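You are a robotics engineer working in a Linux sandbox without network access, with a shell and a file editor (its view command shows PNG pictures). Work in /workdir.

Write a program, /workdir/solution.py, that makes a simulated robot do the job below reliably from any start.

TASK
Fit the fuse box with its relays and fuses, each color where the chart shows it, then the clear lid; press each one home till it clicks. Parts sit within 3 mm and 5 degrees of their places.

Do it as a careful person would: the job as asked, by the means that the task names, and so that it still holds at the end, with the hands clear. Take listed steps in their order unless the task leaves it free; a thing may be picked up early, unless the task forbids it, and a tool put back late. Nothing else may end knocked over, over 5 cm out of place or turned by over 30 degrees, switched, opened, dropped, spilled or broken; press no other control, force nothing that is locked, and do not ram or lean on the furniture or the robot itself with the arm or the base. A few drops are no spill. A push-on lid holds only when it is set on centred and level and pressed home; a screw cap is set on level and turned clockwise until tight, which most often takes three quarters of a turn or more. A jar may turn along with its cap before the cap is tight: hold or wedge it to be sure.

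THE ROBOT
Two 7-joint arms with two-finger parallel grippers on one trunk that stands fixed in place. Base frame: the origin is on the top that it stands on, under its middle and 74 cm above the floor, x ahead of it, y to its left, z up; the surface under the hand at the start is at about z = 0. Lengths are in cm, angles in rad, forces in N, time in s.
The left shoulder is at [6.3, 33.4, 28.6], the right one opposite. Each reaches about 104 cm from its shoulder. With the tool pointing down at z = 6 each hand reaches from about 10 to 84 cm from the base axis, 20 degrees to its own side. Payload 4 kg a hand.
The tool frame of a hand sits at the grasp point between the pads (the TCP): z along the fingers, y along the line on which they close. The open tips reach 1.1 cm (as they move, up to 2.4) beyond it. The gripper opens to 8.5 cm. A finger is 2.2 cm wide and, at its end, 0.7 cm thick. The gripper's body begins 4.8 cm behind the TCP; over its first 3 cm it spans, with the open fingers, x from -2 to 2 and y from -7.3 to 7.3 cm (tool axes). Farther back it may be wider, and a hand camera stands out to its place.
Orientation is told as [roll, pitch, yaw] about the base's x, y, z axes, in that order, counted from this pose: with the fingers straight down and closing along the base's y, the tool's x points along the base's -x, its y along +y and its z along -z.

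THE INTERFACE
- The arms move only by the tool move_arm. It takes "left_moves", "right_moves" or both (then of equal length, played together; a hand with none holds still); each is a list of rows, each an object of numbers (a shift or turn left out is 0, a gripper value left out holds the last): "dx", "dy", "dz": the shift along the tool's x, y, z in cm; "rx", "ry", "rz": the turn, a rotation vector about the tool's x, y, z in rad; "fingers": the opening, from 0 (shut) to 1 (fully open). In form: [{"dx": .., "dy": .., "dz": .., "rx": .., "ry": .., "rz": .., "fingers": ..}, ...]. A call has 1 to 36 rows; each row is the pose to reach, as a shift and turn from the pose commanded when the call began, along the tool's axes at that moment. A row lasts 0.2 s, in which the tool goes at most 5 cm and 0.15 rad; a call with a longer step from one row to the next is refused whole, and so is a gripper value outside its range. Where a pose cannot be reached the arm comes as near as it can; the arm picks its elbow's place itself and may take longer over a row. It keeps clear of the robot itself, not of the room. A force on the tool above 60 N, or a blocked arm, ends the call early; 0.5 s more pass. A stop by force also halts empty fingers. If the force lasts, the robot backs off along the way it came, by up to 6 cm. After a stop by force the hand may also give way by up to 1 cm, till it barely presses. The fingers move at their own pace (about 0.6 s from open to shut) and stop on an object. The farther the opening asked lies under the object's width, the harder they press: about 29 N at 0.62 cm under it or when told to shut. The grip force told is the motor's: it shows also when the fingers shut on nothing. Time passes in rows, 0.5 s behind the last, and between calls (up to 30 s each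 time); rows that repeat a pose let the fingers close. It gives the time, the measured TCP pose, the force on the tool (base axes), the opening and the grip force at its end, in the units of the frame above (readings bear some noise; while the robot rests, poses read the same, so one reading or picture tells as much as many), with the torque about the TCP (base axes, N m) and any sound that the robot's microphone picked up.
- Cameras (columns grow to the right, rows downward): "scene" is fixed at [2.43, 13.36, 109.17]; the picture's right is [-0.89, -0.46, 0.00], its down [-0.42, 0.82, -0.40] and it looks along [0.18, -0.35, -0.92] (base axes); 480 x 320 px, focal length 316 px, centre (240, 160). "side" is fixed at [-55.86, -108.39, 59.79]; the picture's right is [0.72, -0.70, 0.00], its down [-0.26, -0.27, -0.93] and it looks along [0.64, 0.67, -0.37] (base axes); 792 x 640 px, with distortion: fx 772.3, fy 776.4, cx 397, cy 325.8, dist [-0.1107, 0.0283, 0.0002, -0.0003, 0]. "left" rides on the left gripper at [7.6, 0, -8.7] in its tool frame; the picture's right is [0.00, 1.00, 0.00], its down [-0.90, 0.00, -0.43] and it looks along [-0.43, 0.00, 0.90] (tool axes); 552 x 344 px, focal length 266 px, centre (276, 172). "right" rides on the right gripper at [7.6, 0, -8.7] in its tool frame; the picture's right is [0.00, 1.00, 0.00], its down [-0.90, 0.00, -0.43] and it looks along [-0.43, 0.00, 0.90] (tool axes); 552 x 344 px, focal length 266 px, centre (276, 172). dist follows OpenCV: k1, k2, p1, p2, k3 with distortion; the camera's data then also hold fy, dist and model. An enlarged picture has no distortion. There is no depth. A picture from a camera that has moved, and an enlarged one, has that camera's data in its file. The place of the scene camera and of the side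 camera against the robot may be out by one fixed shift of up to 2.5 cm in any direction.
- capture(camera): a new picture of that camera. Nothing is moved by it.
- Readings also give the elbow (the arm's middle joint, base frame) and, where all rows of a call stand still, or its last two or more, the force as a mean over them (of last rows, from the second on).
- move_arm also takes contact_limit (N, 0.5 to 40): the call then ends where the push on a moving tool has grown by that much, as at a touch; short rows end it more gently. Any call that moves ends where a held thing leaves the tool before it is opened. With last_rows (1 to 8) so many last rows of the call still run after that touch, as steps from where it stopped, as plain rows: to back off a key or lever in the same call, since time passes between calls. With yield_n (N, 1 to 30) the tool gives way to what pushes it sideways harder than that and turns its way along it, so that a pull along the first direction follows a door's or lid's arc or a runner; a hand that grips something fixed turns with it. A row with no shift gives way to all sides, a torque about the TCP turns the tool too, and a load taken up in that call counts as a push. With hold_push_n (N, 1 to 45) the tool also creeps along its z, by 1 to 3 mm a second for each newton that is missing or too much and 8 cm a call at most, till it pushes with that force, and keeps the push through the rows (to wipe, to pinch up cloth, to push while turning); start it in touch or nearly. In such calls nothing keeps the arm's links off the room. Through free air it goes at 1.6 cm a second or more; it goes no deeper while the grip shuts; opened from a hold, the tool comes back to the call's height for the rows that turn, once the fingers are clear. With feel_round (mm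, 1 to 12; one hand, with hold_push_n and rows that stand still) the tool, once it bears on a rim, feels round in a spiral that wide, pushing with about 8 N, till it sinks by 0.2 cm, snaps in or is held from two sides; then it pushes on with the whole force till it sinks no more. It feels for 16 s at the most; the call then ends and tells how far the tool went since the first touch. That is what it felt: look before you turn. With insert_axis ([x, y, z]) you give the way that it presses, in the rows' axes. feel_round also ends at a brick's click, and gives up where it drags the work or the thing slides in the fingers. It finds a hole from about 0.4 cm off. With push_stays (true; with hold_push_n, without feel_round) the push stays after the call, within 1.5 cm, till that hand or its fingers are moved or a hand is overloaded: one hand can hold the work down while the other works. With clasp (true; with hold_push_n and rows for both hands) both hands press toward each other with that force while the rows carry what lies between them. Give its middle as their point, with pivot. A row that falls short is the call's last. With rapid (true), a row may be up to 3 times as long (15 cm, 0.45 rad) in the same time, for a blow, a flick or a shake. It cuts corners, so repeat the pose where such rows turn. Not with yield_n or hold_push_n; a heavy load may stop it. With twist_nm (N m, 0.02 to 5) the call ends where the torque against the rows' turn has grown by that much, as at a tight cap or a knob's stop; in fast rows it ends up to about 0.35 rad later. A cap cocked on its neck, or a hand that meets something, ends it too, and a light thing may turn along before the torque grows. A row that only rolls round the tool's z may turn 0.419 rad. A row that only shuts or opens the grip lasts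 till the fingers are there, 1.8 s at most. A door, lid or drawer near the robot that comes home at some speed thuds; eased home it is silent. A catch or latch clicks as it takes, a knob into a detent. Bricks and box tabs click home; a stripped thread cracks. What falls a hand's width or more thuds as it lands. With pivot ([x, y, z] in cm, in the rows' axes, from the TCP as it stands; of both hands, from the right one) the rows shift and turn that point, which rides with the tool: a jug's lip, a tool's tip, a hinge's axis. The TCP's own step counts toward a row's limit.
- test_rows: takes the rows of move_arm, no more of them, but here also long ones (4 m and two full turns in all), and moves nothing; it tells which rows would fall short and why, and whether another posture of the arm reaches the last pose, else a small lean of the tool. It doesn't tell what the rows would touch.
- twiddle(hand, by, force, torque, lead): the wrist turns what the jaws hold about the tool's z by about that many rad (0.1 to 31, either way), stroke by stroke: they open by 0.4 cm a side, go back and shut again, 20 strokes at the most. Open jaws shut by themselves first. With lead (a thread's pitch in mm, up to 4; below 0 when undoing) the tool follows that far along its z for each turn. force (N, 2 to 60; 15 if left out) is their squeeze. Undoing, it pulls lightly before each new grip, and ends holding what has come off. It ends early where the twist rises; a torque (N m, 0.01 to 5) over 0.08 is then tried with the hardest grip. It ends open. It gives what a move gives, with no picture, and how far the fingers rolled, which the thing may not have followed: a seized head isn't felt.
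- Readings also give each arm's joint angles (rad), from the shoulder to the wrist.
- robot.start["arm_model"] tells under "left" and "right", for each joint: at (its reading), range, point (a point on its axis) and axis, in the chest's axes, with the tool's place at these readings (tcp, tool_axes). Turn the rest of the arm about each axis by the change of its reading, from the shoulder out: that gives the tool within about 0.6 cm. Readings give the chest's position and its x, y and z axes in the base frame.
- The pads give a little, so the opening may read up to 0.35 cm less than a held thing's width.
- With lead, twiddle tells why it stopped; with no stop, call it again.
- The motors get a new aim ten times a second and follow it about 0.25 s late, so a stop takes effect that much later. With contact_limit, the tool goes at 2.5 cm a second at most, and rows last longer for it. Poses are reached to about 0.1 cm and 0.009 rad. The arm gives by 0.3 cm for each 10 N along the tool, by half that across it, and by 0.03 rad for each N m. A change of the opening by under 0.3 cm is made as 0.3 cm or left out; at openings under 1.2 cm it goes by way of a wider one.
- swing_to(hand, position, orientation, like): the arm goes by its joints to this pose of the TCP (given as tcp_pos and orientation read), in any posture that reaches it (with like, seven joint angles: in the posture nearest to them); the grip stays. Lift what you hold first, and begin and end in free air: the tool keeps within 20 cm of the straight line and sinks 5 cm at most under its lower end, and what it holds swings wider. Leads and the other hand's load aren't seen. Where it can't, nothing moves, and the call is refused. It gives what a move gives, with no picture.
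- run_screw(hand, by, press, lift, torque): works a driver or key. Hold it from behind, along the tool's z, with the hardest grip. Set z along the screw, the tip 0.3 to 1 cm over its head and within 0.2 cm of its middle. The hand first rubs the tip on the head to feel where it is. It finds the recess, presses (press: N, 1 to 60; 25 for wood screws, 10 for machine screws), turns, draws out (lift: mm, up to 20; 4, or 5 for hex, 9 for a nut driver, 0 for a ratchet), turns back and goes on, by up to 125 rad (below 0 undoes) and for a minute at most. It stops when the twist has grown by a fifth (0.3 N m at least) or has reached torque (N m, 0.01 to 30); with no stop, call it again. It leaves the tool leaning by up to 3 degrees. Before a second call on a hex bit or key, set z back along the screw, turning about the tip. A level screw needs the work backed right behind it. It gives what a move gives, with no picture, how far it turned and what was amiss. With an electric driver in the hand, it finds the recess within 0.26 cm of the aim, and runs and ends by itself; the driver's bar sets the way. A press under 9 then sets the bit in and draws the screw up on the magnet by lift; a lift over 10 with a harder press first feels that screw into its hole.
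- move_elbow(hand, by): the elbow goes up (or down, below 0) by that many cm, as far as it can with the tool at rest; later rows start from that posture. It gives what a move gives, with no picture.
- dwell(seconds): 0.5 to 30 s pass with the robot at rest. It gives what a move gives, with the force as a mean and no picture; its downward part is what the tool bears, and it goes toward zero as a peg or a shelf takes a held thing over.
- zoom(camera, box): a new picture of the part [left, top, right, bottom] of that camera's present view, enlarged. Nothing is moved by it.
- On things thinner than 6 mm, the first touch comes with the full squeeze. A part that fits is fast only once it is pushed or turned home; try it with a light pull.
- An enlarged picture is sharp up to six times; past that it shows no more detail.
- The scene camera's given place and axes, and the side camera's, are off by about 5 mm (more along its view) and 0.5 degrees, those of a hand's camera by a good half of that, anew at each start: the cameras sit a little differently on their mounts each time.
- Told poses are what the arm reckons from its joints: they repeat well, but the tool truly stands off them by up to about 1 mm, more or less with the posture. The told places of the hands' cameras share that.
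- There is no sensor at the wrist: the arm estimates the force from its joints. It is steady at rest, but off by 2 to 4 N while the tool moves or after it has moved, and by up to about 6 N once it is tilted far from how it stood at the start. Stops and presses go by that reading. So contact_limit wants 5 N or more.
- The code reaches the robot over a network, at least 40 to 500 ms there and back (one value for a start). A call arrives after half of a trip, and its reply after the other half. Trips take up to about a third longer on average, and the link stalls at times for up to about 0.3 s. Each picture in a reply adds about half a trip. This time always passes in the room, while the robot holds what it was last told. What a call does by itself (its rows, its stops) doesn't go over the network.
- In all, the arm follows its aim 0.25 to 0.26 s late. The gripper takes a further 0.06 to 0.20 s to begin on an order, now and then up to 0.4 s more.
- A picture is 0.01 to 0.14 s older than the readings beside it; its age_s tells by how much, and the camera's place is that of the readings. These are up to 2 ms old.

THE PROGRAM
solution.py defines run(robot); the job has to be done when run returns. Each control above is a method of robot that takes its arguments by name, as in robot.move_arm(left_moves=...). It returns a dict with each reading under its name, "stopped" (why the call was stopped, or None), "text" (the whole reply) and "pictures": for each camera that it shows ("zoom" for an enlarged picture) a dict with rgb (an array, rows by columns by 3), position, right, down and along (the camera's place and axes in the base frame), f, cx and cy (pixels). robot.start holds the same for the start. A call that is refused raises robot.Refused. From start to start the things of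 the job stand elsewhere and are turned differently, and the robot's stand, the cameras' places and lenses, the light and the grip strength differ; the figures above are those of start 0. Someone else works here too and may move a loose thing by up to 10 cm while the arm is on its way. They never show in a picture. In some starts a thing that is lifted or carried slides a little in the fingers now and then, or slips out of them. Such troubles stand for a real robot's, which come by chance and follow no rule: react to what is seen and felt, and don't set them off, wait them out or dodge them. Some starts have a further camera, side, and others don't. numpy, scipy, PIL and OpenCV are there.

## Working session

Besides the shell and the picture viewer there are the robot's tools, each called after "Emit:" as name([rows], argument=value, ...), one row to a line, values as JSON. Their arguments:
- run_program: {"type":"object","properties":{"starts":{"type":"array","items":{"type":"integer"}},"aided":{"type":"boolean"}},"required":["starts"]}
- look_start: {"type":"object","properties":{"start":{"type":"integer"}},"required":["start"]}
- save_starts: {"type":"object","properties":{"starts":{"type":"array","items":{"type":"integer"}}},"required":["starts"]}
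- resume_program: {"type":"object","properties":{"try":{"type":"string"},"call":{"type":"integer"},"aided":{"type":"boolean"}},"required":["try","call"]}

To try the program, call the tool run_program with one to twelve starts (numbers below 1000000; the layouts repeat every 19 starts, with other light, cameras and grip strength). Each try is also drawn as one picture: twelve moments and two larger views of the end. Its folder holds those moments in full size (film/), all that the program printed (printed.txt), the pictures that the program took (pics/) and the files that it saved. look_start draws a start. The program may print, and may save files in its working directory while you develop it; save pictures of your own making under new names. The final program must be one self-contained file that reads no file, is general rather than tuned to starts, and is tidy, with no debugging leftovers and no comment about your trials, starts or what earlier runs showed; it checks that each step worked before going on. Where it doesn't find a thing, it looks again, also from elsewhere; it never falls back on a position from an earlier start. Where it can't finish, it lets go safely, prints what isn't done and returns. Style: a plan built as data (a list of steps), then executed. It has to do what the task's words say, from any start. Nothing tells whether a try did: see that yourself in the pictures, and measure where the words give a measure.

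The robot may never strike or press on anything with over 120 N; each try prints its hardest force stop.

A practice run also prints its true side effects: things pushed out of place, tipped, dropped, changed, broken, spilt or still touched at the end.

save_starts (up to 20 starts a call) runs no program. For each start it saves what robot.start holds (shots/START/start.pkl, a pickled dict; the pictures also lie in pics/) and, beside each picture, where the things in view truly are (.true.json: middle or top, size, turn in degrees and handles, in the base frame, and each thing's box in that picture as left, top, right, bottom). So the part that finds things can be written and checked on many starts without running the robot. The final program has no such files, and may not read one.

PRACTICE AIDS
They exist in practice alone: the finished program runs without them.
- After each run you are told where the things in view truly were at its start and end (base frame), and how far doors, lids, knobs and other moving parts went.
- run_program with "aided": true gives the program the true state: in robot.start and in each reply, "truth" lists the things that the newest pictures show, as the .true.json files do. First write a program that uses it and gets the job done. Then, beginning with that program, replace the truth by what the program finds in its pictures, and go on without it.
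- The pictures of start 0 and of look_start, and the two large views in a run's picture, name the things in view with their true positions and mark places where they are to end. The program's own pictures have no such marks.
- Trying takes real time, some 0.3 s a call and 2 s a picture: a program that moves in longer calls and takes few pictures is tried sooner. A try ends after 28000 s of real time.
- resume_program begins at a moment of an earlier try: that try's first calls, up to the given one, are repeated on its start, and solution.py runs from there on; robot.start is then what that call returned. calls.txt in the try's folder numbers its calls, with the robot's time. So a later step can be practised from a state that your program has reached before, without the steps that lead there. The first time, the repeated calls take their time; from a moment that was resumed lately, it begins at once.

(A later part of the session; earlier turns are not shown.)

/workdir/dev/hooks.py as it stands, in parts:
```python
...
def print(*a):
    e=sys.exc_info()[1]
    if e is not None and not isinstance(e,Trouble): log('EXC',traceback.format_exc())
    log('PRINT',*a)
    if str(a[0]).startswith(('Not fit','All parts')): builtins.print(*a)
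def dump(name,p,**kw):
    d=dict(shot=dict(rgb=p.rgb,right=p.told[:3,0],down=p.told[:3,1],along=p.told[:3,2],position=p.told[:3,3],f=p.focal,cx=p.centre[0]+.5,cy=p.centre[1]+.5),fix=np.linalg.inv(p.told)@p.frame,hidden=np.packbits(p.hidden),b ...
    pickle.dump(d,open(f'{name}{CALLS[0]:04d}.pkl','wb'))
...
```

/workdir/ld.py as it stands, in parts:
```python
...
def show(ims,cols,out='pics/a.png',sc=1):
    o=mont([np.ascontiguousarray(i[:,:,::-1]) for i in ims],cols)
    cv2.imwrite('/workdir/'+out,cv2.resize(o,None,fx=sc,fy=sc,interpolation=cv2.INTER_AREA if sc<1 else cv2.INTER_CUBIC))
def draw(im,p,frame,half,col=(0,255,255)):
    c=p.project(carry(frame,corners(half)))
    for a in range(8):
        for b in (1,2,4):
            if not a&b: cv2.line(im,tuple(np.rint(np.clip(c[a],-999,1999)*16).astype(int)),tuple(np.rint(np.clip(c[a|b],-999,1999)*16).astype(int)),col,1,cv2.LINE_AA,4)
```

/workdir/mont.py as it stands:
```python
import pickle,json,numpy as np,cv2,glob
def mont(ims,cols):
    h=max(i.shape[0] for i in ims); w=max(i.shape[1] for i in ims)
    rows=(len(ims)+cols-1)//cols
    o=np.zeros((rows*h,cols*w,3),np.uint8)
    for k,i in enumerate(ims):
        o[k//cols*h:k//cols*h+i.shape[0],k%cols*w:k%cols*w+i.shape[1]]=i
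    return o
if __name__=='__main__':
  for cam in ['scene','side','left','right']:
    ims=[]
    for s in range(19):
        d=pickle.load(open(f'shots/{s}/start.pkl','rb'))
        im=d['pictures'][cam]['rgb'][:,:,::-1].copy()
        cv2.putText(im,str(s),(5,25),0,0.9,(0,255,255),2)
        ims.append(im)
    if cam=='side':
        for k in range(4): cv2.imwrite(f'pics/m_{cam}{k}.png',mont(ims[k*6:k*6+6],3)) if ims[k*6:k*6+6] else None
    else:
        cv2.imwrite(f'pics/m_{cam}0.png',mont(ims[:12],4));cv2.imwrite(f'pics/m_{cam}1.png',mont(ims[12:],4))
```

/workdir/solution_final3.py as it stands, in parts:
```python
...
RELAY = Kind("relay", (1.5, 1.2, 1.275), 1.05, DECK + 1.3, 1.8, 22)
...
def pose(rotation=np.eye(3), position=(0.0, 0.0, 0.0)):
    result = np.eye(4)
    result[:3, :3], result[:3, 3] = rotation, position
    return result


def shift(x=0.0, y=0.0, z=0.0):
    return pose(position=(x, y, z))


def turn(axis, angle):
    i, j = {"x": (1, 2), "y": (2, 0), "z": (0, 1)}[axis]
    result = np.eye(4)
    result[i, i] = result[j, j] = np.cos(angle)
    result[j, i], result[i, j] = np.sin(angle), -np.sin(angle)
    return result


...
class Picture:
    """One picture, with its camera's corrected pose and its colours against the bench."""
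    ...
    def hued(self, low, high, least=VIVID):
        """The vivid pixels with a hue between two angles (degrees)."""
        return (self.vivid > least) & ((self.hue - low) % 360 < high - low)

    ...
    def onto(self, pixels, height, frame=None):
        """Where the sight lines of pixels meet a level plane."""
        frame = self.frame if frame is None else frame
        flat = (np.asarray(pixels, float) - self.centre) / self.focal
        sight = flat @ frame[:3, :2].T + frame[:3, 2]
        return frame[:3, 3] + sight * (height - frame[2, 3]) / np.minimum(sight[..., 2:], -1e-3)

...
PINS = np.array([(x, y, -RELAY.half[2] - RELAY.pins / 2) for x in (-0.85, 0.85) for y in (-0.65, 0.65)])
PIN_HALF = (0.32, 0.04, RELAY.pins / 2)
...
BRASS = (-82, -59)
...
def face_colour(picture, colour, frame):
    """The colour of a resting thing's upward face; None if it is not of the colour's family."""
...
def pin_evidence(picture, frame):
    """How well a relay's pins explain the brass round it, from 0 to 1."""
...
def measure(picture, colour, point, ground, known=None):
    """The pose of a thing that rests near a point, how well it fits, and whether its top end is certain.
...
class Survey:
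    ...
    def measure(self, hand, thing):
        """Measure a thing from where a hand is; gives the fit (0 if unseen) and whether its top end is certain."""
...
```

```bash
cd /workdir && sed -n 1900,2271p solution.py
```

```text
            move = self.move(thing, top_grasps(thing), homes, flips)
        elif settled and abs(thing.frame[2, 2]) < 0.5:
            move = self.move(thing, slanted_grasps(thing), *self.bench_goals(thing, [np.eye(4)]), seating)
        elif settled:
            move = self.move(thing, slanted_grasps(thing), *self.bench_goals(thing, ON_ANY_SIDE), standing)
        return (move or self.relocate(thing, seating if thing.upright else standing)
                or self.relocate(thing, avoid=thing.position))


# ---------------------------------------------------------------------------- handling

class Worker:
    """Carries out moves: takes a thing, and sets it down or presses it home."""

    def __init__(self, survey):
        self.survey, self.place, self.rig = survey, survey.place, survey.rig
        self.way_out, self.seatings = None, {}

    def carry_out(self, thing, move, socket=None):
        """Carry out a move; it is left to be planned anew if the thing proves to face the other way."""
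        planned = thing.frame
        self.come_to(thing, move)
        if thing.upright and thing.frame[:3, 0] @ planned[:3, 0] < -0.99:
            return
        self.take(thing, move, planned)
        self.carry_to(move.put)
        if self.place.on_box(move.goal[:3, 3]):
            self.set_in(socket, move.goal)
        else:
            self.set_down(move.goal)

    def go_in(self, hand, tool, kind):
        """Come from the stand-off to just above a pose, and note the way back."""
        high, _, raised, _ = approach(tool, kind)
        self.way_out = hand, [raised, high]
        if self.rig.lower(hand, raised, 0.5, 10) > 0.3:
            raise Trouble(f"the {hand} hand met something on its way down")

    def back_out(self):
        """Leave the bench or the box by the way that the hand came."""
        if self.way_out:
            (hand, path), self.way_out = self.way_out, None
            if self.rig.tool(hand)[2, 3] > path[0][2, 3]:
                path = path[1:]
            self.rig.glide(hand, path)

    def come_to(self, thing, move):
        """Bring the opened hand before a thing, and measure it once more."""
        colour = thing.colour
        self.rig.grip(move.hand, move.grasp.opening)
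        if not self.place.travel(move.hand, move.take):
            raise Trouble(f"the {move.hand} arm finds no way to the {thing}")
        if not self.survey.measure(move.hand, thing)[0]:
            thing.measured = False
            raise Trouble(f"the {thing} is not to be made out")
        if colour != thing.colour:
            raise Trouble(f"the {thing} is not as it was")

    def take(self, thing, move, planned):
        """Grip a thing that still lies about as planned, and lift it."""
        rig, hand, grasp = self.rig, move.hand, move.grasp
        change = difference(planned, thing.frame)
        if np.linalg.norm(change[:3]) > 0.8 or np.linalg.norm(change[3:]) > 0.15:
            raise Trouble(f"the {thing} is not as it was")
        tool = thing.frame @ np.linalg.inv(planned) @ grasp.tool
        self.go_in(hand, tool, thing.kind)
        thing.measured = False
        if rig.lower(hand, tool, 0.4, 8) > 0.3:
            raise Trouble(f"the fingers met something above the {thing}")
        miss = difference(rig.tool(hand), tool)
        opening = rig.grip(hand, 0)
        if not -0.45 < opening - grasp.width < 0.45:
            rig.grip(hand, grasp.opening)
            raise Trouble(f"the fingers did not close on the {thing}")
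        self.place.load = Load(hand, thing, grasp._replace(held=shift(miss[0], 0, miss[2]) @ grasp.held), opening)
        self.place.loose.remove(thing)
        self.back_out()

    def slipped(self):
        load = self.place.load
        return load is not None and self.rig.opening(load.hand) < load.opening - 0.45

    def check_load(self):
        if self.slipped():
            raise Trouble(f"the {self.place.load.thing} slipped out of the fingers")

    def carry_to(self, posture):
        hand, thing, _, _ = self.place.load
        self.check_load()
        if not self.place.travel(hand, posture):
            raise Trouble(f"the {hand} arm finds no way with the {thing}")
        self.check_load()

    def let_go(self, frame):
        """Open the fingers and record the thing as resting at a pose."""
        hand, thing, grasp, opening = self.place.load
        self.rig.grip(hand, max(opening, grasp.width) + RELEASE_GAP)
        self.place.load, thing.frame, thing.measured = None, frame, not leaning(thing.frame)
        thing.moves += 1
        self.place.loose.append(thing)

    def set_down(self, goal):
        """Lower the held thing onto a spot of the bench, if that is still free."""
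        hand, thing, grasp, _ = self.place.load
        self.survey.note(self.place.photo(hand))
        tool = goal @ np.linalg.inv(grasp.held)
        if self.place.space(hand).room_for_hand(tool[None])[0] < -0.1:
            raise Trouble(f"the spot for the {thing} is no longer free")
        self.go_in(hand, tool, thing.kind)
        self.rig.lower(hand, shift(z=-0.4) @ tool, 0.12, 5, 0.65)
        self.check_load()
        self.let_go(goal)
        self.back_out()

    def give_up(self):
        """As a last resort, lower the held thing where it is till it rests, let go and rise."""
        hand = self.place.load.hand
        start = self.rig.tool(hand)
        self.rig.lower(hand, shift(z=-0.4 - self.place.carried().bottom) @ start, 0.4, 5)
        self.let_go(self.place.carried().frame)
        self.rig.glide(hand, [shift(z=3) @ start])

    def set_in(self, socket, goal):
        """Feel the held thing into its socket and push it home till it clicks."""
        rig, place = self.rig, self.place
        hand, thing, grasp, _ = place.load
        home = self.survey.locate_box(hand, socket) @ np.linalg.inv(place.box) @ goal
        if place.strays():
            raise Trouble("something loose lies on the box")
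        tool = home @ np.linalg.inv(grasp.held)
        sink = DECK - Thing(thing.colour, home, True).bottom
        self.seatings[socket] = hand, rig.joints(hand), home
        self.go_in(hand, tool, thing.kind)
        rig.clicked = False
        proud = rig.lower(hand, tool, 0.12, 6, sink + 0.3)
        if proud > sink + 0.8:
            raise Trouble(f"the {thing} met something above its socket")
        if proud > sink - 0.3:
            rig.feel_in(hand, 24)
            proud = rig.tool(hand)[2, 3] - tool[2, 3]
        self.check_load()
        if not rig.clicked and (proud > sink - 0.3 or apart(rig.tool(hand), tool) > 0.7):
            raise Trouble(f"the {thing} did not go into its socket")
        rig.push(hand, thing.kind.push)
        self.way_out = hand, approach(rig.tool(hand), thing.kind)[[2, 0]]
        self.let_go(goal)
        if not rig.clicked:
            self.press_home(hand, thing, home)
        place.loose.remove(thing)
        place.fitted[socket] = thing
        self.back_out()

    def press(self, hand, kind, home, force):
        """Press on a thing's top with the shut finger tips and ease off; gives how far it then stood proud."""
        rig = self.rig
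        tool = pose(rig.tool(hand)[:3, :3], carry(home, (0, 0, kind.half[2]))) @ shift(z=-finger_reach(0))
        above = shift(z=2.2) @ tool
        self.way_out = hand, [above, shift(z=STAND_OFF) @ tool]
        rig.glide(hand, [above])
        rig.grip(hand, 0)
        rig.lower(hand, shift(z=-0.2) @ tool, 0.15, 6, 1.5)
        rig.push(hand, force)
        proud = rig.tool(hand)[2, 3] - tool[2, 3]
        rig.glide(hand, [above])
        return proud

    def press_home(self, hand, thing, home):
        """Press a thing that stands in its socket ever harder till it clicks."""
        for force in (20, 26, 32, 38):
            proud = self.press(hand, thing.kind, home, force)
            if self.rig.clicked:
                return
        thing.frame = shift(z=proud) @ thing.frame
        raise Trouble(f"the {thing} did not click home")

    def press_again(self, socket):
        """Press on a fitted part once more, coming as when it was set in."""
        hand, posture, home = self.seatings[socket]
        self.rig.grip(hand, 0)
        if self.place.travel(hand, posture):
            self.press(hand, socket.kind, home, socket.kind.push)
            self.back_out()


# ---------------------------------------------------------------------------- the job

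# A step of the plan is tried so many times; the job ends at a vital one that does not work.
Step = namedtuple("Step", "name action tries vital")
ROUNDS_A_TRY = 10
FAULTS = (Trouble, ArithmeticError, LookupError, TypeError, ValueError, cv2.error)


class Job:
    """The actions of the plan, and the way back from a trouble."""

    def __init__(self, robot):
        self.rig = Rig(robot)
        self.place = Workplace(self.rig)
        self.survey, self.planner = Survey(self.place), Planner(self.place)
        self.worker = Worker(self.survey)
        self.colours, self.jolted = {LID_SOCKET: "black"}, []

    def fold_arms(self):
        for hand in HANDS:
            tool = self.rig.tool(hand)
            self.rig.glide(hand, [shift(z=max(0.1, 33 - tool[2, 3])) @ tool], opening=3)
        self.park_arms()

    def park_arms(self):
        for hand in sorted(HANDS, key=lambda hand: self.rig.tool(hand)[2, 3], reverse=True):
            self.place.park(hand)

    def read_chart(self):
        if not self.survey.boxes:
            raise Trouble("the box is not measured")
        self.colours.update(zip(SOCKETS, self.survey.read_chart()))
        self.place.doubt = 0.0

    def find_things(self):
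        self.park_arms()
        self.survey.align_scene()
        needed = Counter(map(family, self.colours.values()))
        self.survey.search(lambda: not needed - Counter(family(thing.colour) for thing in self.place.loose),
                           self.place.box[:3, 3])

    def choose(self, colour):
        """The handiest loose thing of a colour; failing that, one of a like colour to look at again."""
        place = self.place

        def kin():
            return [thing for thing in place.loose if family(thing.colour) == family(colour)]

        def likely():
            return [thing for thing in kin()
                    if not thing.dubious and (thing.colour == colour or len(thing.looks) < 2)]

        def rank(thing):
            doubts = thing.mishaps // 3 + 2 * thing.dubious + (thing.colour != colour) * (1 + len(thing.looks))
            return doubts, -thing.moves, apart(thing.frame, place.box)

        if not likely() and not self.survey.search(likely, place.box[:3, 3], colour):
            if KIND_OF[colour] is LID:  # its handle does not stand out against the box
                place.loose.append(Thing(colour, place.box @ shift(z=LID.seat), sought=True))
            if not kin():
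                raise Trouble(f"nothing {colour} is to be found")
        thing = min(kin(), key=rank)
        thing.measured &= thing.colour == colour
        return thing

    def fit(self, socket):
        """Bring a thing of the socket's colour home in it, move by move."""
        place, rounds = self.place, itertools.count(1)
        while socket not in place.fitted:
            if next(rounds) > ROUNDS_A_TRY:
                raise Trouble("the moves have not led home yet")
            colour = self.colours[socket]
            thing = next(iter(place.strays()), None) or self.choose(colour)
            try:
                if not thing.measured:
                    self.survey.inspect(thing)
                    continue
                if thing.kind is LID:
                    self.mind_jolts(thing)
                wanted = thing.colour == colour
                move = self.planner.next_move(thing, socket) if wanted else self.planner.relocate(thing)
                if move:
                    self.worker.carry_out(thing, move, socket)
                else:
                    self.make_room(thing)
            except Trouble:
                thing.mishaps += 1
                thing.measured &= thing.mishaps < 2
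                raise

    def mind_jolts(self, lid):
        """If the lid has come down on the fitted parts, press them home again once it is off."""
        if lid in self.place.strays() or leaning(lid.frame):
            self.jolted = list(self.place.fitted)
        else:
            while self.jolted:
                self.worker.press_again(self.jolted.pop())

    def make_room(self, thing):
        """Measure or move away a neighbour of a thing that no hand gets at."""
        gaps = {other: min(block_distance(thing.position, block) for block in other.blocks())
                for other in self.place.loose if other is not thing}
        for other in sorted((other for other in gaps if gaps[other] < 12), key=gaps.get):
            if not other.measured:
                return self.survey.inspect(other)
            move = self.planner.relocate(other, avoid=thing.position)
            if move:
                return self.worker.carry_out(other, move)
        raise Trouble(f"no hand gets at the {thing}")

    def complete(self):
        """Fit what had to be left out at first."""
        for socket in SOCKETS:
            self.fit(socket)

    def recover(self, failures):
        """Leave the place of a trouble, and put down what the hand holds or look for what it has lost.

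        At every second failure of a step it looks whether things have been moved.
        """
        place, worker = self.place, self.worker
        if worker.slipped():
            where, lost = self.rig.tool(place.load.hand)[:3, 3], place.load.thing
            place.load, known = None, set(place.loose)
            worker.back_out()
            self.survey.search(lambda: any(family(thing.colour) == family(lost.colour)
                                           for thing in set(place.loose) - known), where, lost.colour)
            return
        worker.back_out()
        if place.load:
            hand, thing, grasp, _ = place.load
            goal, posture = self.planner.put_aside(hand, thing, grasp)
            worker.carry_to(posture)
            worker.set_down(goal)
            thing.measured = False
        if place.loose and failures and failures % 2 == 0:
            self.survey.overlook(place.box[:3, 3])

    def attempt(self, step):
        """Try a step till it works; tells whether it did."""
        for failures in range(step.tries):
            try:
                self.recover(failures)
                step.action()
                return True
            except FAULTS as fault:
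                print(f"{step.name}: {fault}")
                if not self.worker.slipped():
                    self.place.shun()
        return False

    def clear_hands(self):
        """End with empty hands and the arms at rest."""
        step = Step("clear the hands", self.park_arms, 4, False)
        if not self.attempt(step) and self.place.load:
            with suppress(Trouble):
                self.worker.give_up()
            self.attempt(step)

    def unfitted(self):
        return [f"{self.colours.get(socket, 'a')} {socket.kind.name}" if socket.kind is not LID else "lid"
                for socket in [*SOCKETS, LID_SOCKET] if socket not in self.place.fitted]


def make_plan(job):
    """The steps in their order: the relays, the fuses, then the lid."""
    survey = job.survey
    return [Step("fold the arms", job.fold_arms, 3, True),
            Step("find the box and the chart", survey.find_box_and_chart, 2, True),
            *(Step(f"measure the box with the {hand} hand", partial(survey.calibrate, hand), 2, False)
              for hand in HANDS),
            Step("read the chart", job.read_chart, 3, True),
            Step("find the parts", job.find_things, 2, False),
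            *(Step(f"fit socket {number}", partial(job.fit, socket), 8, False)
              for number, socket in enumerate(SOCKETS, 1)),
            Step("check the fitted parts", partial(survey.check_fitted, job.colours), 2, False),
            Step("fit what is left", job.complete, 12, True),
            Step("fit the lid", partial(job.fit, LID_SOCKET), 12, True)]


def run(robot):
    job = Job(robot)
    for step in make_plan(job):
        if not job.attempt(step) and step.vital:
            break
    job.clear_hands()
    unfitted = job.unfitted()
    print("Not fitted: " + ", ".join(unfitted) + "." if unfitted else "All parts and the lid have clicked home.")
```

```bash
cd /workdir && ls runs/034_start145/pics | wc -l; ls runs/034_start145/pics | grep png | head -150 | tr '\n' ' '; sed -n 60,260p runs/034_start145/calls.txt | awk '{printf "%s:%s ", $1, $4}'; cat m.py; cat dev/hooks.py
```

```text
760
000_left.png 000_right.png 000_scene.png 000_side.png 006_scene.png 014_left.png 015_zoom.png 018_left.png 019_zoom.png 022_left.png 023_zoom.png 025_left.png 027_left.png 038_right.png 039_zoom.png 042_right.png 043_zoom.png 046_right.png 047_zoom.png 049_right.png 051_right.png 054_right.png 056_right.png 060_scene.png 061_zoom.png 062_scene.png 063_zoom.png 064_zoom.png 065_zoom.png 066_zoom.png 067_zoom.png 068_zoom.png 069_zoom.png 070_zoom.png 071_zoom.png 072_zoom.png 073_zoom.png 074_zoom.png 075_zoom.png 076_zoom.png 077_zoom.png 078_zoom.png 080_zoom.png 085_right.png 086_zoom.png 089_right.png 090_zoom.png 098_right.png 1000_right.png 1001_zoom.png 1009_right.png 1010_zoom.png 1012_right.png 1013_zoom.png 1016_right.png 1017_zoom.png 1024_right.png 1031_right.png 1032_zoom.png 1038_right.png 1039_zoom.png 112_left.png 113_zoom.png 123_left.png 131_left.png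 132_zoom.png 140_left.png 141_zoom.png 151_left.png 152_zoom.png 159_right.png 160_zoom.png 167_left.png 168_zoom.png 171_scene.png 172_zoom.png 173_zoom.png 174_zoom.png 175_zoom.png 176_zoom.png 177_zoom.png 178_zoom.png 179_zoom.png 180_zoom.png 181_zoom.png 182_zoom.png 183_zoom.png 184_zoom.png 185_zoom.png 186_zoom.png 187_zoom.png 188_zoom.png 190_left.png 191_zoom.png 193_left.png 194_zoom.png 196_left.png 197_zoom.png 200_left.png 201_zoom.png 205_left.png 206_zoom.png 208_left.png 209_zoom.png 211_left.png 212_zoom.png 214_left.png 215_zoom.png 217_left.png 218_zoom.png 222_left.png 223_zoom.png 225_scene.png 226_zoom.png 227_zoom.png 228_zoom.png 229_zoom.png 230_zoom.png 231_zoom.png 232_zoom.png 233_zoom.png 234_zoom.png 235_zoom.png 236_zoom.png 237_zoom.png 238_zoom.png 239_zoom.png 240_zoom.png 241_zoom.png 242_zoom.png 244_left.png 245_zoom.png 247_left.png 248_zoom.png 250_left.png 251_zoom.png 253_left.png 254_zoom.png 261_right.png 262_zoom.png 265_right.png 266_zoom.png 268_right.png 269_zoom.png 271_right.png 272_zoom.png 274_right.png 275_zoom.png 280_right.png 281_zoom.png 60:zoom 61:zoom 62:zoom 63:zoom 64:zoom 65:zoom 66:swing_to 67:swing_to 68:swing_to 69:capture 70:zoom 71:move_arm 72:swing_to 73:capture 74:zoom 75:move_arm 76:move_arm 77:move_arm 78:move_arm 79:swing_to 80:capture 81:move_arm 82:move_arm 83:move_arm 84:move_arm 85:move_arm 86:swing_to 87:swing_to 88:swing_to 89:swing_to 90:swing_to 91:capture 92:zoom 93:move_arm 94:move_arm 95:move_arm 96:move_arm 97:swing_to 98:swing_to 99:swing_to 100:capture 101:move_arm 102:move_arm 103:move_arm 104:move_arm 105:move_arm 106:swing_to 107:capture 108:zoom 109:move_arm 110:move_arm 111:move_arm 112:move_arm 113:swing_to 114:capture 115:zoom 116:move_arm 117:move_arm 118:move_arm 119:move_arm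 120:move_arm 121:move_arm 122:move_arm 123:swing_to 124:capture 125:zoom 126:move_arm 127:swing_to 128:swing_to 129:swing_to 130:swing_to 131:capture 132:zoom 133:move_arm 134:swing_to 135:swing_to 136:swing_to 137:swing_to 138:capture 139:zoom 140:swing_to 141:capture 142:zoom 143:zoom 144:zoom 145:zoom 146:zoom 147:zoom 148:zoom 149:zoom 150:zoom 151:zoom 152:zoom 153:zoom 154:zoom 155:zoom 156:zoom 157:zoom 158:zoom 159:swing_to 160:capture 161:zoom 162:swing_to 163:capture 164:zoom 165:swing_to 166:capture 167:zoom 168:swing_to 169:capture 170:zoom 171:move_arm 172:swing_to 173:capture 174:zoom 175:swing_to 176:capture 177:zoom 178:swing_to 179:capture 180:zoom 181:swing_to 182:capture 183:zoom 184:swing_to 185:capture 186:zoom 187:move_arm 188:swing_to 189:capture 190:zoom 191:swing_to 192:capture 193:zoom 194:zoom 195:zoom 196:zoom 197:zoom 198:zoom 199:zoom 200:zoom 201:zoom 202:zoom 203:zoom 204:zoom 205:zoom 206:zoom 207:zoom 208:zoom 209:zoom 210:swing_to 211:capture 212:zoom 213:swing_to 214:capture 215:zoom 216:swing_to 217:capture 218:zoom 219:swing_to 220:capture 221:zoom 222:move_arm 223:swing_to 224:swing_to 225:swing_to 226:swing_to 227:capture 228:zoom 229:swing_to 230:capture 231:zoom 232:swing_to 233:capture 234:zoom 235:swing_to 236:capture 237:zoom 238:swing_to 239:capture 240:zoom 241:move_arm 242:swing_to 243:swing_to 244:capture 245:zoom 246:move_arm 247:move_arm 248:move_arm 249:move_arm 250:swing_to 251:swing_to 252:swing_to 253:capture 254:move_arm 255:move_arm 256:move_arm 257:move_arm 258:move_arm 259:swing_to 260:swing_to #!/usr/bin/env python3
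"montage: m.py out cols scale files..."
import sys,cv2,numpy as np,os
from mont import mont
out,cols,sc=sys.argv[1],int(sys.argv[2]),float(sys.argv[3])
ims=[]
if os.path.exists(out): os.remove(out)
for f in filter(os.path.exists,sys.argv[4:]):
    i=cv2.imread(f); i=cv2.resize(i,None,fx=sc,fy=sc,interpolation=cv2.INTER_AREA if sc<1 else cv2.INTER_CUBIC)
    cv2.putText(i,os.path.basename(f)[:-4],(3,14),0,0.45,(0,255,255),1); ims.append(i)
cv2.imwrite(out,mont(ims,cols))
import pickle, time, sys, types, traceback, builtins
LOG=open('log.txt','w'); T0=time.time(); RIG=[None]; CALLS=[0]
np.set_printoptions(precision=2,suppress=True,linewidth=250)
def log(*a):
    builtins.print(f"[{CALLS[0]} {RIG[0].readings['time_s'] if RIG[0] else 0:.0f}s {time.time()-T0:.0f}r]",*a,file=LOG,flush=True)
def print(*a):
    e=sys.exc_info()[1]
    if e is not None and not isinstance(e,Trouble): log('EXC',traceback.format_exc())
    log('PRINT',*a)
    if str(a[0]).startswith(('Not fit','All parts')): builtins.print(*a)
def dump(name,p,**kw):
    d=dict(shot=dict(rgb=p.rgb,right=p.told[:3,0],down=p.told[:3,1],along=p.told[:3,2],position=p.told[:3,3],f=p.focal,cx=p.centre[0]+.5,cy=p.centre[1]+.5),fix=np.linalg.inv(p.told)@p.frame,hidden=np.packbits(p.hidden),bench=p.bench,truth=getattr(RIG[0],'truth',None),**kw)
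    pickle.dump(d,open(f'{name}{CALLS[0]:04d}.pkl','wb'))
def true_frame(t):
    k=KIND_OF['black' if 'lid' in t['name'] else t['name'].split()[0]]
    if k is LID: return planar(*t['centre'][:2],np.radians(t['yaw']),t['centre'][2]+2.05)
    return shift(*t['centre'])@turn('z',np.radians(t['yaw']))@turn('x',np.radians(t['tilt']))@shift(z=k.pins/2)
def terr(frame):
    c=[t for t in getattr(RIG[0],'truth',None) or [] if t['name'].split()[-1] in ('fuse','relay','lid')]
    if not c: return ''
    t=min(c,key=lambda t:np.linalg.norm(true_frame(t)[:3,3]-frame[:3,3])); T=true_frame(t)
    return f"| true {t['name']} d={(frame-T)[:3,3]} zz={frame[:3,2]@T[:3,2]:.3f} xx={frame[:3,0]@T[:3,0]:.3f} tilt={t['tilt']}"
def register():
    m=types.ModuleType(__name__); m.__dict__.update(globals()); sys.modules[__name__]=m
def checkpoint(job):
    rig=job.rig; r,rig.robot=rig.robot,None; rd=rig.readings; rig.readings={k:v for k,v in rd.items() if k not in('pictures','truth')}
    pickle.dump((CALLS[0],job),open(f'state{CALLS[0]:04d}.pkl','wb')); rig.robot,rig.readings=r,rd
def restore(f,robot):
    register(); CALLS[0],job=pickle.load(open(f,'rb')); job.rig.robot=robot; RIG[0]=job.rig; JOB[0]=job; return job
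def hook(cls,name):
    old=getattr(cls,name)
    def deco(f):
        setattr(cls,name,lambda self,*a,**k:f(lambda:old(self,*a,**k),self,*a,**k))
    return deco
JOB=[None]
@hook(Job,'__init__')
def _(old,self,robot): old(); RIG[0]=self.rig; JOB[0]=self; register()
@hook(Rig,'call')
def _(old,self,control,**a):
    try: r=old()
    except Trouble as e: log('  refused',control,str(e)[-60:]); raise
    CALLS[0]+=1
    if time.time()-T0>7000: log('TIMEOUT'); raise SystemError('dev timeout')
    if 'truth' in r: self.truth=r['truth']
    if r.get('heard'): log('  heard',r['heard'])
    if r['stopped'] and 'changed by as much' not in r['stopped'] and 'sank and bears' not in r['stopped']: log('  stopped',r['stopped'][:150])
    return r
@hook(Rig,'lower')
def _(old,self,hand,tool,step,force,*a):
    n=CALLS[0]; h=old()
    if force!=10 or h>.15 or CALLS[0]>n+1: log(f'  lower {force} h={h:.2f} calls={CALLS[0]-n}')
    return h
@hook(Rig,'grip')
def _(old,self,hand,o):
    w=old()
    if o==0: log('  grip',w)
    return w
@hook(Rig,'check')
def _(old,self,hand,aim,reply):
    try: old()
    except Trouble: log('  MISS',hand,difference(aim,self.tool(hand)),self.tool(hand)[:3,3],self.joints(hand),reply[hand+'_contact_force'],[l for l in reply['text'].split('\n') if 'reach' in l]); raise
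def _push(old,self,hand,force):
    T=self.tool(hand); old(); log('  push/feel',force,'went',difference(T,self.tool(hand))[:3],'z',round(self.tool(hand)[2,3],2),'w',self.opening(hand),self.clicked,self.readings[hand+'_contact_force'],(self.readings['stopped'] or '-')[29:60])
hook(Rig,'push')(_push); hook(Rig,'feel_in')(_push)
@hook(Job,'attempt')
def _(old,self,step):
    log('STEP',step.name); checkpoint(self); return old()
@hook(Job,'read_chart')
def _(old,self): old(); log(list(self.colours.values())[1:],self.place.chart[:2,3],np.degrees(heading(self.place.chart)))
@hook(Survey,'calibrate')
def _(old,self,h): old(); log(h,self.place.box[:2,3],np.degrees(heading(self.place.box)),100*difference(np.eye(4),self.rig.fix[h]))
@hook(Survey,'note')
def _(old,self,p,*a):
    before={t:(t.frame,t.measured) for t in self.place.loose}; old()
    new=[t for t in self.place.loose if t not in before]; gone=[t for t in before if t not in self.place.loose]
    moved=[t for t in self.place.loose if t in before and before[t][1] and not t.measured]
    f=lambda ts:[(t.colour,*t.position.round(1).tolist()) for t in ts]
    if new or gone or moved: log('  note',*a,'new',f(new),'gone',f(gone),'moved',f(moved))
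    if (new or gone or moved) and (self.place.fitted or self.place.load): dump('note',p,box=self.place.box,chart=self.place.chart,fitted=[(t.colour,t.frame) for t in self.place.fitted.values()])
_measure=measure
QUIET=[False]
_free=measure_freely
def measure_freely(ps,colour,point,taken,rng):
    QUIET[0]=True
    try: r=_free(ps,colour,point,taken,rng)
    finally: QUIET[0]=False
    log(f'  FREE {colour} fit={r[1]:.2f}',r[0][:3,3],r[0][2,:3],terr(r[0]))
    for i,p in enumerate(ps): dump(f'free{CALLS[0]:04d}_{i}',p,colour=colour,point=point,taken=taken,box=JOB[0].place.box)
    return r
def measure(p,colour,point,ground,known=None):
    r=_measure(p,colour,point,ground,known)
    if QUIET[0]: return r
    log(f'  measure {colour} fit={r[1]:.2f} certain={r[2]}',r[0] is not None and terr(r[0]))
    if r[1]<.42 or (r[0] is not None and ' zz=1.000' not in terr(r[0]) and ' zz=0.99' not in terr(r[0]) and terr(r[0])): dump('meas',p,colour=colour,point=point,ground=ground,known=known)
    return r
_face=face_colour
def face_colour(p,colour,frame):
    c=_face(p,colour,frame)
    if c!=colour: log('  COLOUR',colour,'->',c); dump('face',p,colour=colour,frame=frame)
    return c
@hook(Survey,'locate_box')
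def _(old,self,hand,so):
    b=old(); B=self.boxes.get(hand,self.place.box); log('  box',(b-B)[:2,3],round(np.degrees(wrap(heading(b)-heading(B))),2),'same' if b is B else '',terr(self.rig.tool(hand)@self.place.load.grasp.held)); return b
@hook(Worker,'carry_out')
def _(old,self,t,m,so=None):
    log('MOVE',t,t.position,m.hand,'->',m.goal[:3,3],'up' if m.goal[2,2]>.9 else 'side',f'cost {m.cost:.1f} slant {np.arccos(-m.grasp.tool[2,2].clip(-1,1)):.2f} w {m.grasp.width}'); old()
_lid=measure_lid
def measure_lid(ps,point,box,rng):
    r=_lid(ps,point,box,rng)
    log(f'  LID fit={r[1]:.2f}',r[0][:3,3],r[0][2,:3],carry(r[0],(0,0,-2.05)),[(t['centre'],t['tilt']) for t in getattr(RIG[0],'truth',[]) if 'lid' in t['name']])
    for i,p in enumerate(ps): dump(f'lid{CALLS[0]:04d}_{i}',p,point=point,box=box)
    return r
```

```bash
cd /workdir && P=runs/034_start145/pics; python3 m.py /tmp/a.png 4 0.6 $P/{160,168,191,194,197,201,206,209,212,215,218,223,245,248,251,254,262,266,269,272,275,281}_zoom.png
```

```text
(no output)
```

View /tmp/a.png

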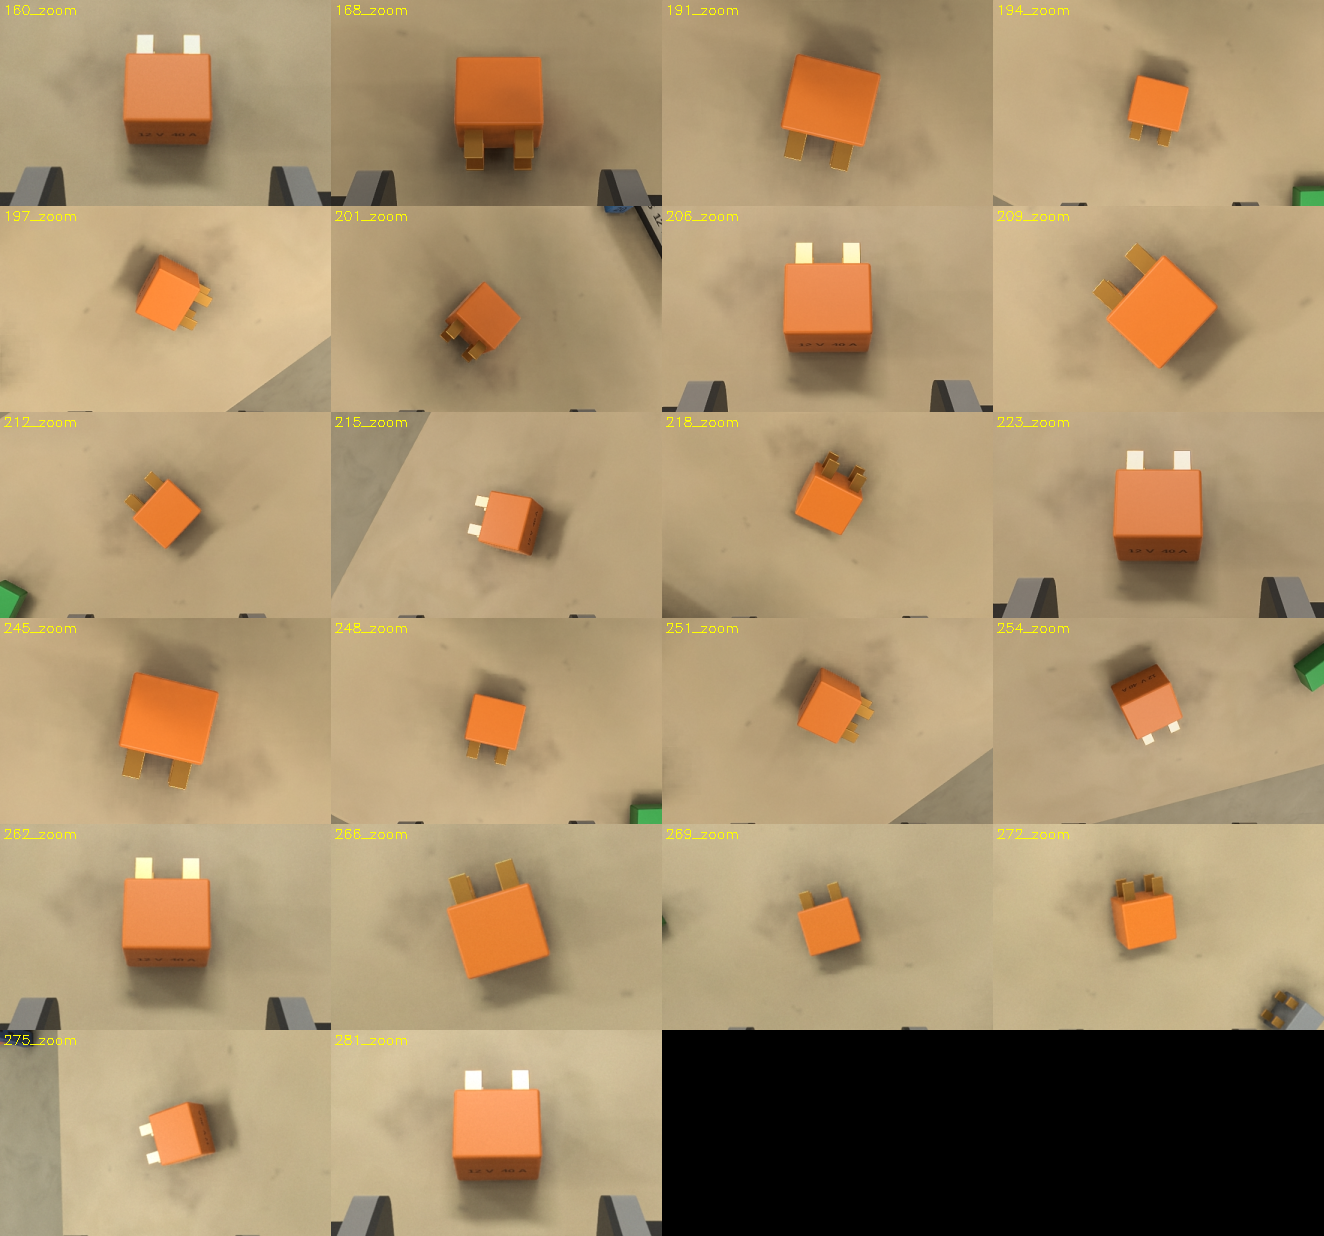

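```bash
cd /workdir && cat ld.py; cat runs/034_start145/pics/206_zoom.json; ls -t t*.py | head -5; cat t69.py | head -40; grep -n "pin_evidence" t*.py | head
```

```text
import pickle,time,json,glob,os,sys
for f in sorted(glob.glob('/workdir/src/*.py')): exec(compile(open(f).read(),f,'exec'))
from mont import mont
np.set_printoptions(precision=3,suppress=True,linewidth=170)
def L(f): return list(pickle.load(open(f,'rb'))['pictures'].values())[0]
def xyz(T): return np.array([*T[:2,3],np.degrees(heading(T))]).round(1)
def truth(s,name): return [t for t in json.load(open(f'/workdir/shots/{s}/pics/000_scene.true.json'))['things'] if name in t['name']]
def PK(f):
    d=pickle.load(open(f,'rb')); p=Picture(d['shot'],d['fix'],d['bench'])
    p.hidden=np.unpackbits(d['hidden'])[:p.shape[0]*p.shape[1]].reshape(p.shape)>0
    return p,d
def show(ims,cols,out='pics/a.png',sc=1):
    o=mont([np.ascontiguousarray(i[:,:,::-1]) for i in ims],cols)
    cv2.imwrite('/workdir/'+out,cv2.resize(o,None,fx=sc,fy=sc,interpolation=cv2.INTER_AREA if sc<1 else cv2.INTER_CUBIC))
def draw(im,p,frame,half,col=(0,255,255)):
    c=p.project(carry(frame,corners(half)))
    for a in range(8):
        for b in (1,2,4):
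            if not a&b: cv2.line(im,tuple(np.rint(np.clip(c[a],-999,1999)*16).astype(int)),tuple(np.rint(np.clip(c[a|b],-999,1999)*16).astype(int)),col,1,cv2.LINE_AA,4)
{"position": [50.44, 22.85, 22.07], "right": [0.9571, 0.2896, -0.0008], "down": [0.2733, -0.904, -0.3286], "along": [-0.0959, 0.3143, -0.9445], "f": 996.8, "cx": 281.8, "cy": 176.9, "age_s": 0.08}t69.py
t68.py
t67.py
t66.py
t65.py
from t68 import *
import random
from multiprocessing import Pool
def case(a):
    f,seed=a; rng=np.random.default_rng(seed); job=ST(f); place,pl,rig=job.place,job.planner,job.rig
    todo=[s for s in SOCKETS if s not in place.fitted]
    if not todo or len(job.colours)<5: return None
    so=todo[0]; c=[t for t in place.loose if t.colour==job.colours[so]]
    if not c: return None
    th=c[0]; place.loose.remove(th); place.shunned=[]
    spots,_=place.free_spots(2.2,None)
    d=np.linalg.norm(spots-place.box[:3,3],axis=1); spots=spots[d<32]
    att=['head','head','head','side','up'][seed%5]
    A={'head':ON_HEAD,'up':np.eye(4),'side':ON_ANY_SIDE[rng.integers(4)]}[att]
    th=Thing(th.colour,shift(*spots[rng.integers(len(spots))])@turn('z',rng.uniform(0,6.28))@resting(th.kind,A),True,[th.colour]); place.loose.append(th)
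    p0=th.position.round()
    def at(hand,q):
        for h in HANDS: rig.readings[h+'_joint angles']=place.rest[h]
        if hand: rig.readings[hand+'_joint angles']=q
    at(None,None); tk=pl.takes(th,any_grasps(th,False),th,HANDS)
    if tk: at(tk[0][1],tk[0][3])
    txt=[]
    def inspect(o):
        o.frame=planar(*o.position[:2],heading(o.frame))@resting(o.kind,np.eye(4) if o.kind is LID else ON_WIDE_SIDE); o.measured=True; txt.append('i')
        if o.dubious: place.loose.remove(o)
    def carry_out(t,m,s=None):
        at(m.hand,m.put); t.frame=m.goal; z=m.goal[2,2]
        if place.on_box(t.position):
            place.fitted[so]=t; txt.append('HOME' if (t.frame*place.box)[:2,0].sum()>0 else 'HOMEflip')
        else: txt.append(('u' if z>.9 else 'h' if z<-.9 else 's') if t is th else 'x')
    job.survey.inspect=inspect; job.worker.carry_out=carry_out; t0=time.time()
    for n in range(14):
        m=pl.next_move(th,so)
        try: carry_out(th,m) if m else job.make_room(th)
        except Trouble: txt.append('STUCK'); break
        if so in place.fitted: break
    return f[9:],str(th),att,p0,' '.join(txt),round(time.time()-t0)
if __name__=='__main__':
    fs=sorted(glob.glob('runs/031_*/state*.pkl')+glob.glob('runs/026_*/state*.pkl')); random.seed(int(sys.argv[1])); random.shuffle(fs)
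    with Pool(2) as P:
t15.py:9:    print(f[-10:-5],d['cam'],d['colour'],(fr-d['frame'])[:3,3],np.degrees(e[3:]).round(1),round(mis,3),sure,round(fac,2),face_colour(p,d['colour'],fr),round(time.time()-t0,2), round(pin_evidence(p,fr),2) if k is RELAY else '')
```

```bash
cd /workdir && cat > t70.py <<'E'
from ld import *
def PIC(run,n,bench=None):
    f=glob.glob(f'runs/{run}/pics/{n:03d}_*.json'); f=[x for x in f if 'true' not in x][0]; d=json.load(open(f)); d['rgb']=cv2.imread(f[:-4]+'png')[:,:,::-1]
    return Picture(d,np.eye(4),bench)
def load(run,n):
    w=PIC(run,n-1); w=PIC(run,n-1,w.bench); return PIC(run,n,w.bench)
if __name__=='__main__':
    ims=[]
    for n in (160,168,191,206,209,223,245,262,266,281):
        p=load('034_start145',n); pt=p.onto(p.centre,1.2)
        fr,fit,cert=measure(p,'orange',pt,0)
        tw=pose(turn("z", np.pi)[:3, :3] @ fr[:3, :3], fr[:3, 3])
        print(n,fr[:3,3],fr[:3,2],round(fit,2),cert,'pin',round(pin_evidence(p,fr),2),round(pin_evidence(p,tw),2),face_colour(p,'orange',fr))
        im=p.rgb.copy(); draw(im,p,fr,RELAY.half)
        for pin in PINS: draw(im,p,fr@shift(*pin),PIN_HALF,(255,0,255))
        br=p.hued(*BRASS)|(p.clipped&p.plain); im2=p.rgb.copy(); im2[br]=(0,0,255)
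        ims+=[im[40:300,130:420],im2[40:300,130:420]]
    show(ims,4,'pics/a.png',1)
E
python3 t70.py
```

```text
160 [48.195 29.703  1.275] [ 0. -0. -1.] 0.67 False pin 1.0 1.0 orange
168 [48.373 29.939  1.2  ] [ 0.297 -0.955  0.   ] 0.43 True pin 0.9 0.18 orange
191 [47.388 32.144  1.275] [ 0. -0. -1.] 0.27 False pin 1.0 1.0 None
206 [48.324 29.498  2.325] [0. 0. 1.] 0.63 True pin 1.0 1.0 orange
209 [45.94  27.671  2.325] [0. 0. 1.] 0.1 False pin 1.0 1.0 None
223 [48.366 29.378  2.325] [0. 0. 1.] 0.65 True pin 1.0 1.0 orange
245 [47.325 32.069  2.325] [0. 0. 1.] 0.27 True pin 1.0 1.0 None
262 [48.332 29.474  2.325] [0. 0. 1.] 0.68 True pin 1.0 1.0 orange
266 [48.962 27.511  1.2  ] [-0.29   0.957  0.   ] 0.25 False pin 0.97 0.2 None
281 [48.13  29.811  1.2  ] [ 0.309 -0.951  0.   ] 0.59 False pin 0.77 0.18 orange
```

View /workdir/pics/a.png

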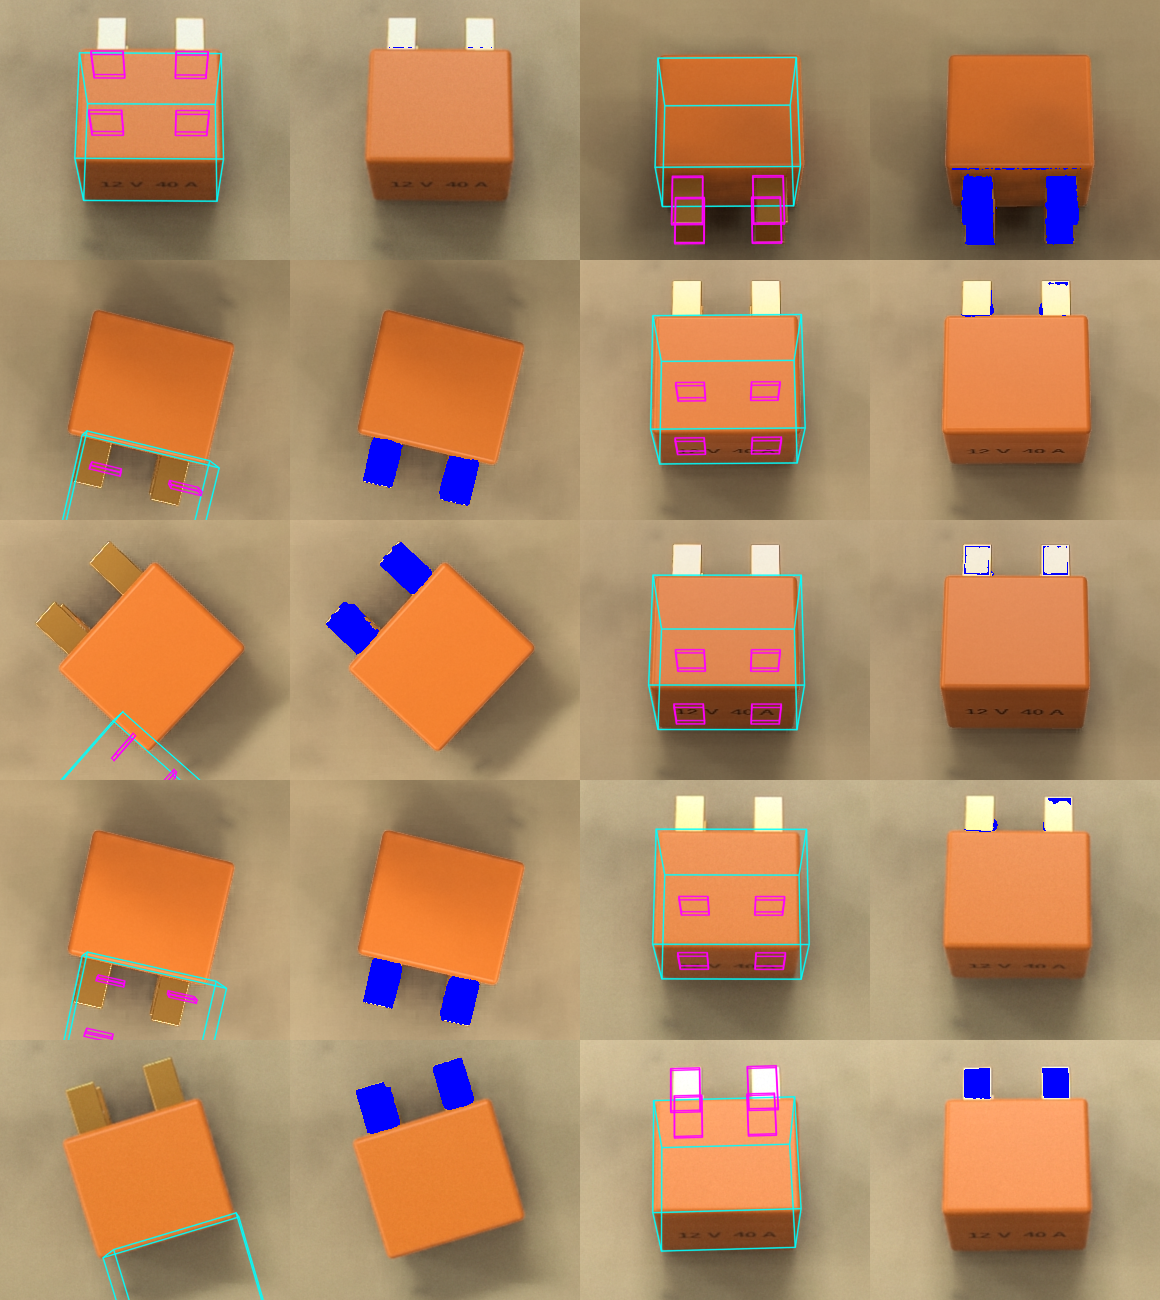

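```bash
cd /workdir && nproc; ls runs/032_start206/pics | head -20; cat > t71.py <<'E'
"collect close-ups of relays from stored runs"
from ld import *
from multiprocessing import Pool
def PIC(f,bench=None):
    d=json.load(open(f)); d['rgb']=cv2.imread(f[:-4]+'png')[:,:,::-1]
    return Picture(d,np.eye(4),bench)
def one(run):
    fs={int(os.path.basename(f).split('_')[0]):f for f in glob.glob(run+'/pics/*.json') if 'true' not in f and not os.path.basename(f).startswith('000')}
    out=[]
    for n,f in sorted(fs.items()):
        if 'zoom' not in f or n-1 not in fs or not ('left' in fs[n-1] or 'right' in fs[n-1]): continue
        d=json.load(open(f)); im=cv2.imread(f[:-4]+'png'); h,w=im.shape[:2]
        axes=np.array([d['right'],d['down'],d['along']]).T
        s=axes@np.array([(w/2-d['cx'])/d['f'],(h/2-d['cy'])/d['f'],1]); o=np.array(d['position'])
        for z in (1.2,2.3):
            t=(z-o[2])/s[2]; rad=h/2/d['f']*t
            if abs(rad-3.7)<0.06: out.append((fs[n-1],f,o+t*s)); break
    return out
if __name__=='__main__':
    runs=sorted(glob.glob('runs/02[5-9]_*')+glob.glob('runs/03*'))
    with Pool(2) as P: res=sum(P.map(one,runs),[])
    pickle.dump(res,open('relays.pkl','wb')); print(len(runs),len(res))
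E
time python3 t71.py
```

```text
2
000_left.json
000_left.png
000_right.json
000_right.png
000_scene.json
000_scene.png
000_side.json
000_side.png
008_scene.json
008_scene.png
014_left.json
014_left.png
015_zoom.json
015_zoom.png
018_left.json
018_left.png
019_zoom.json
019_zoom.png
022_left.json
022_left.png
82 1945
real	0m42.344s
user	1m3.171s
sys	0m4.379s
```

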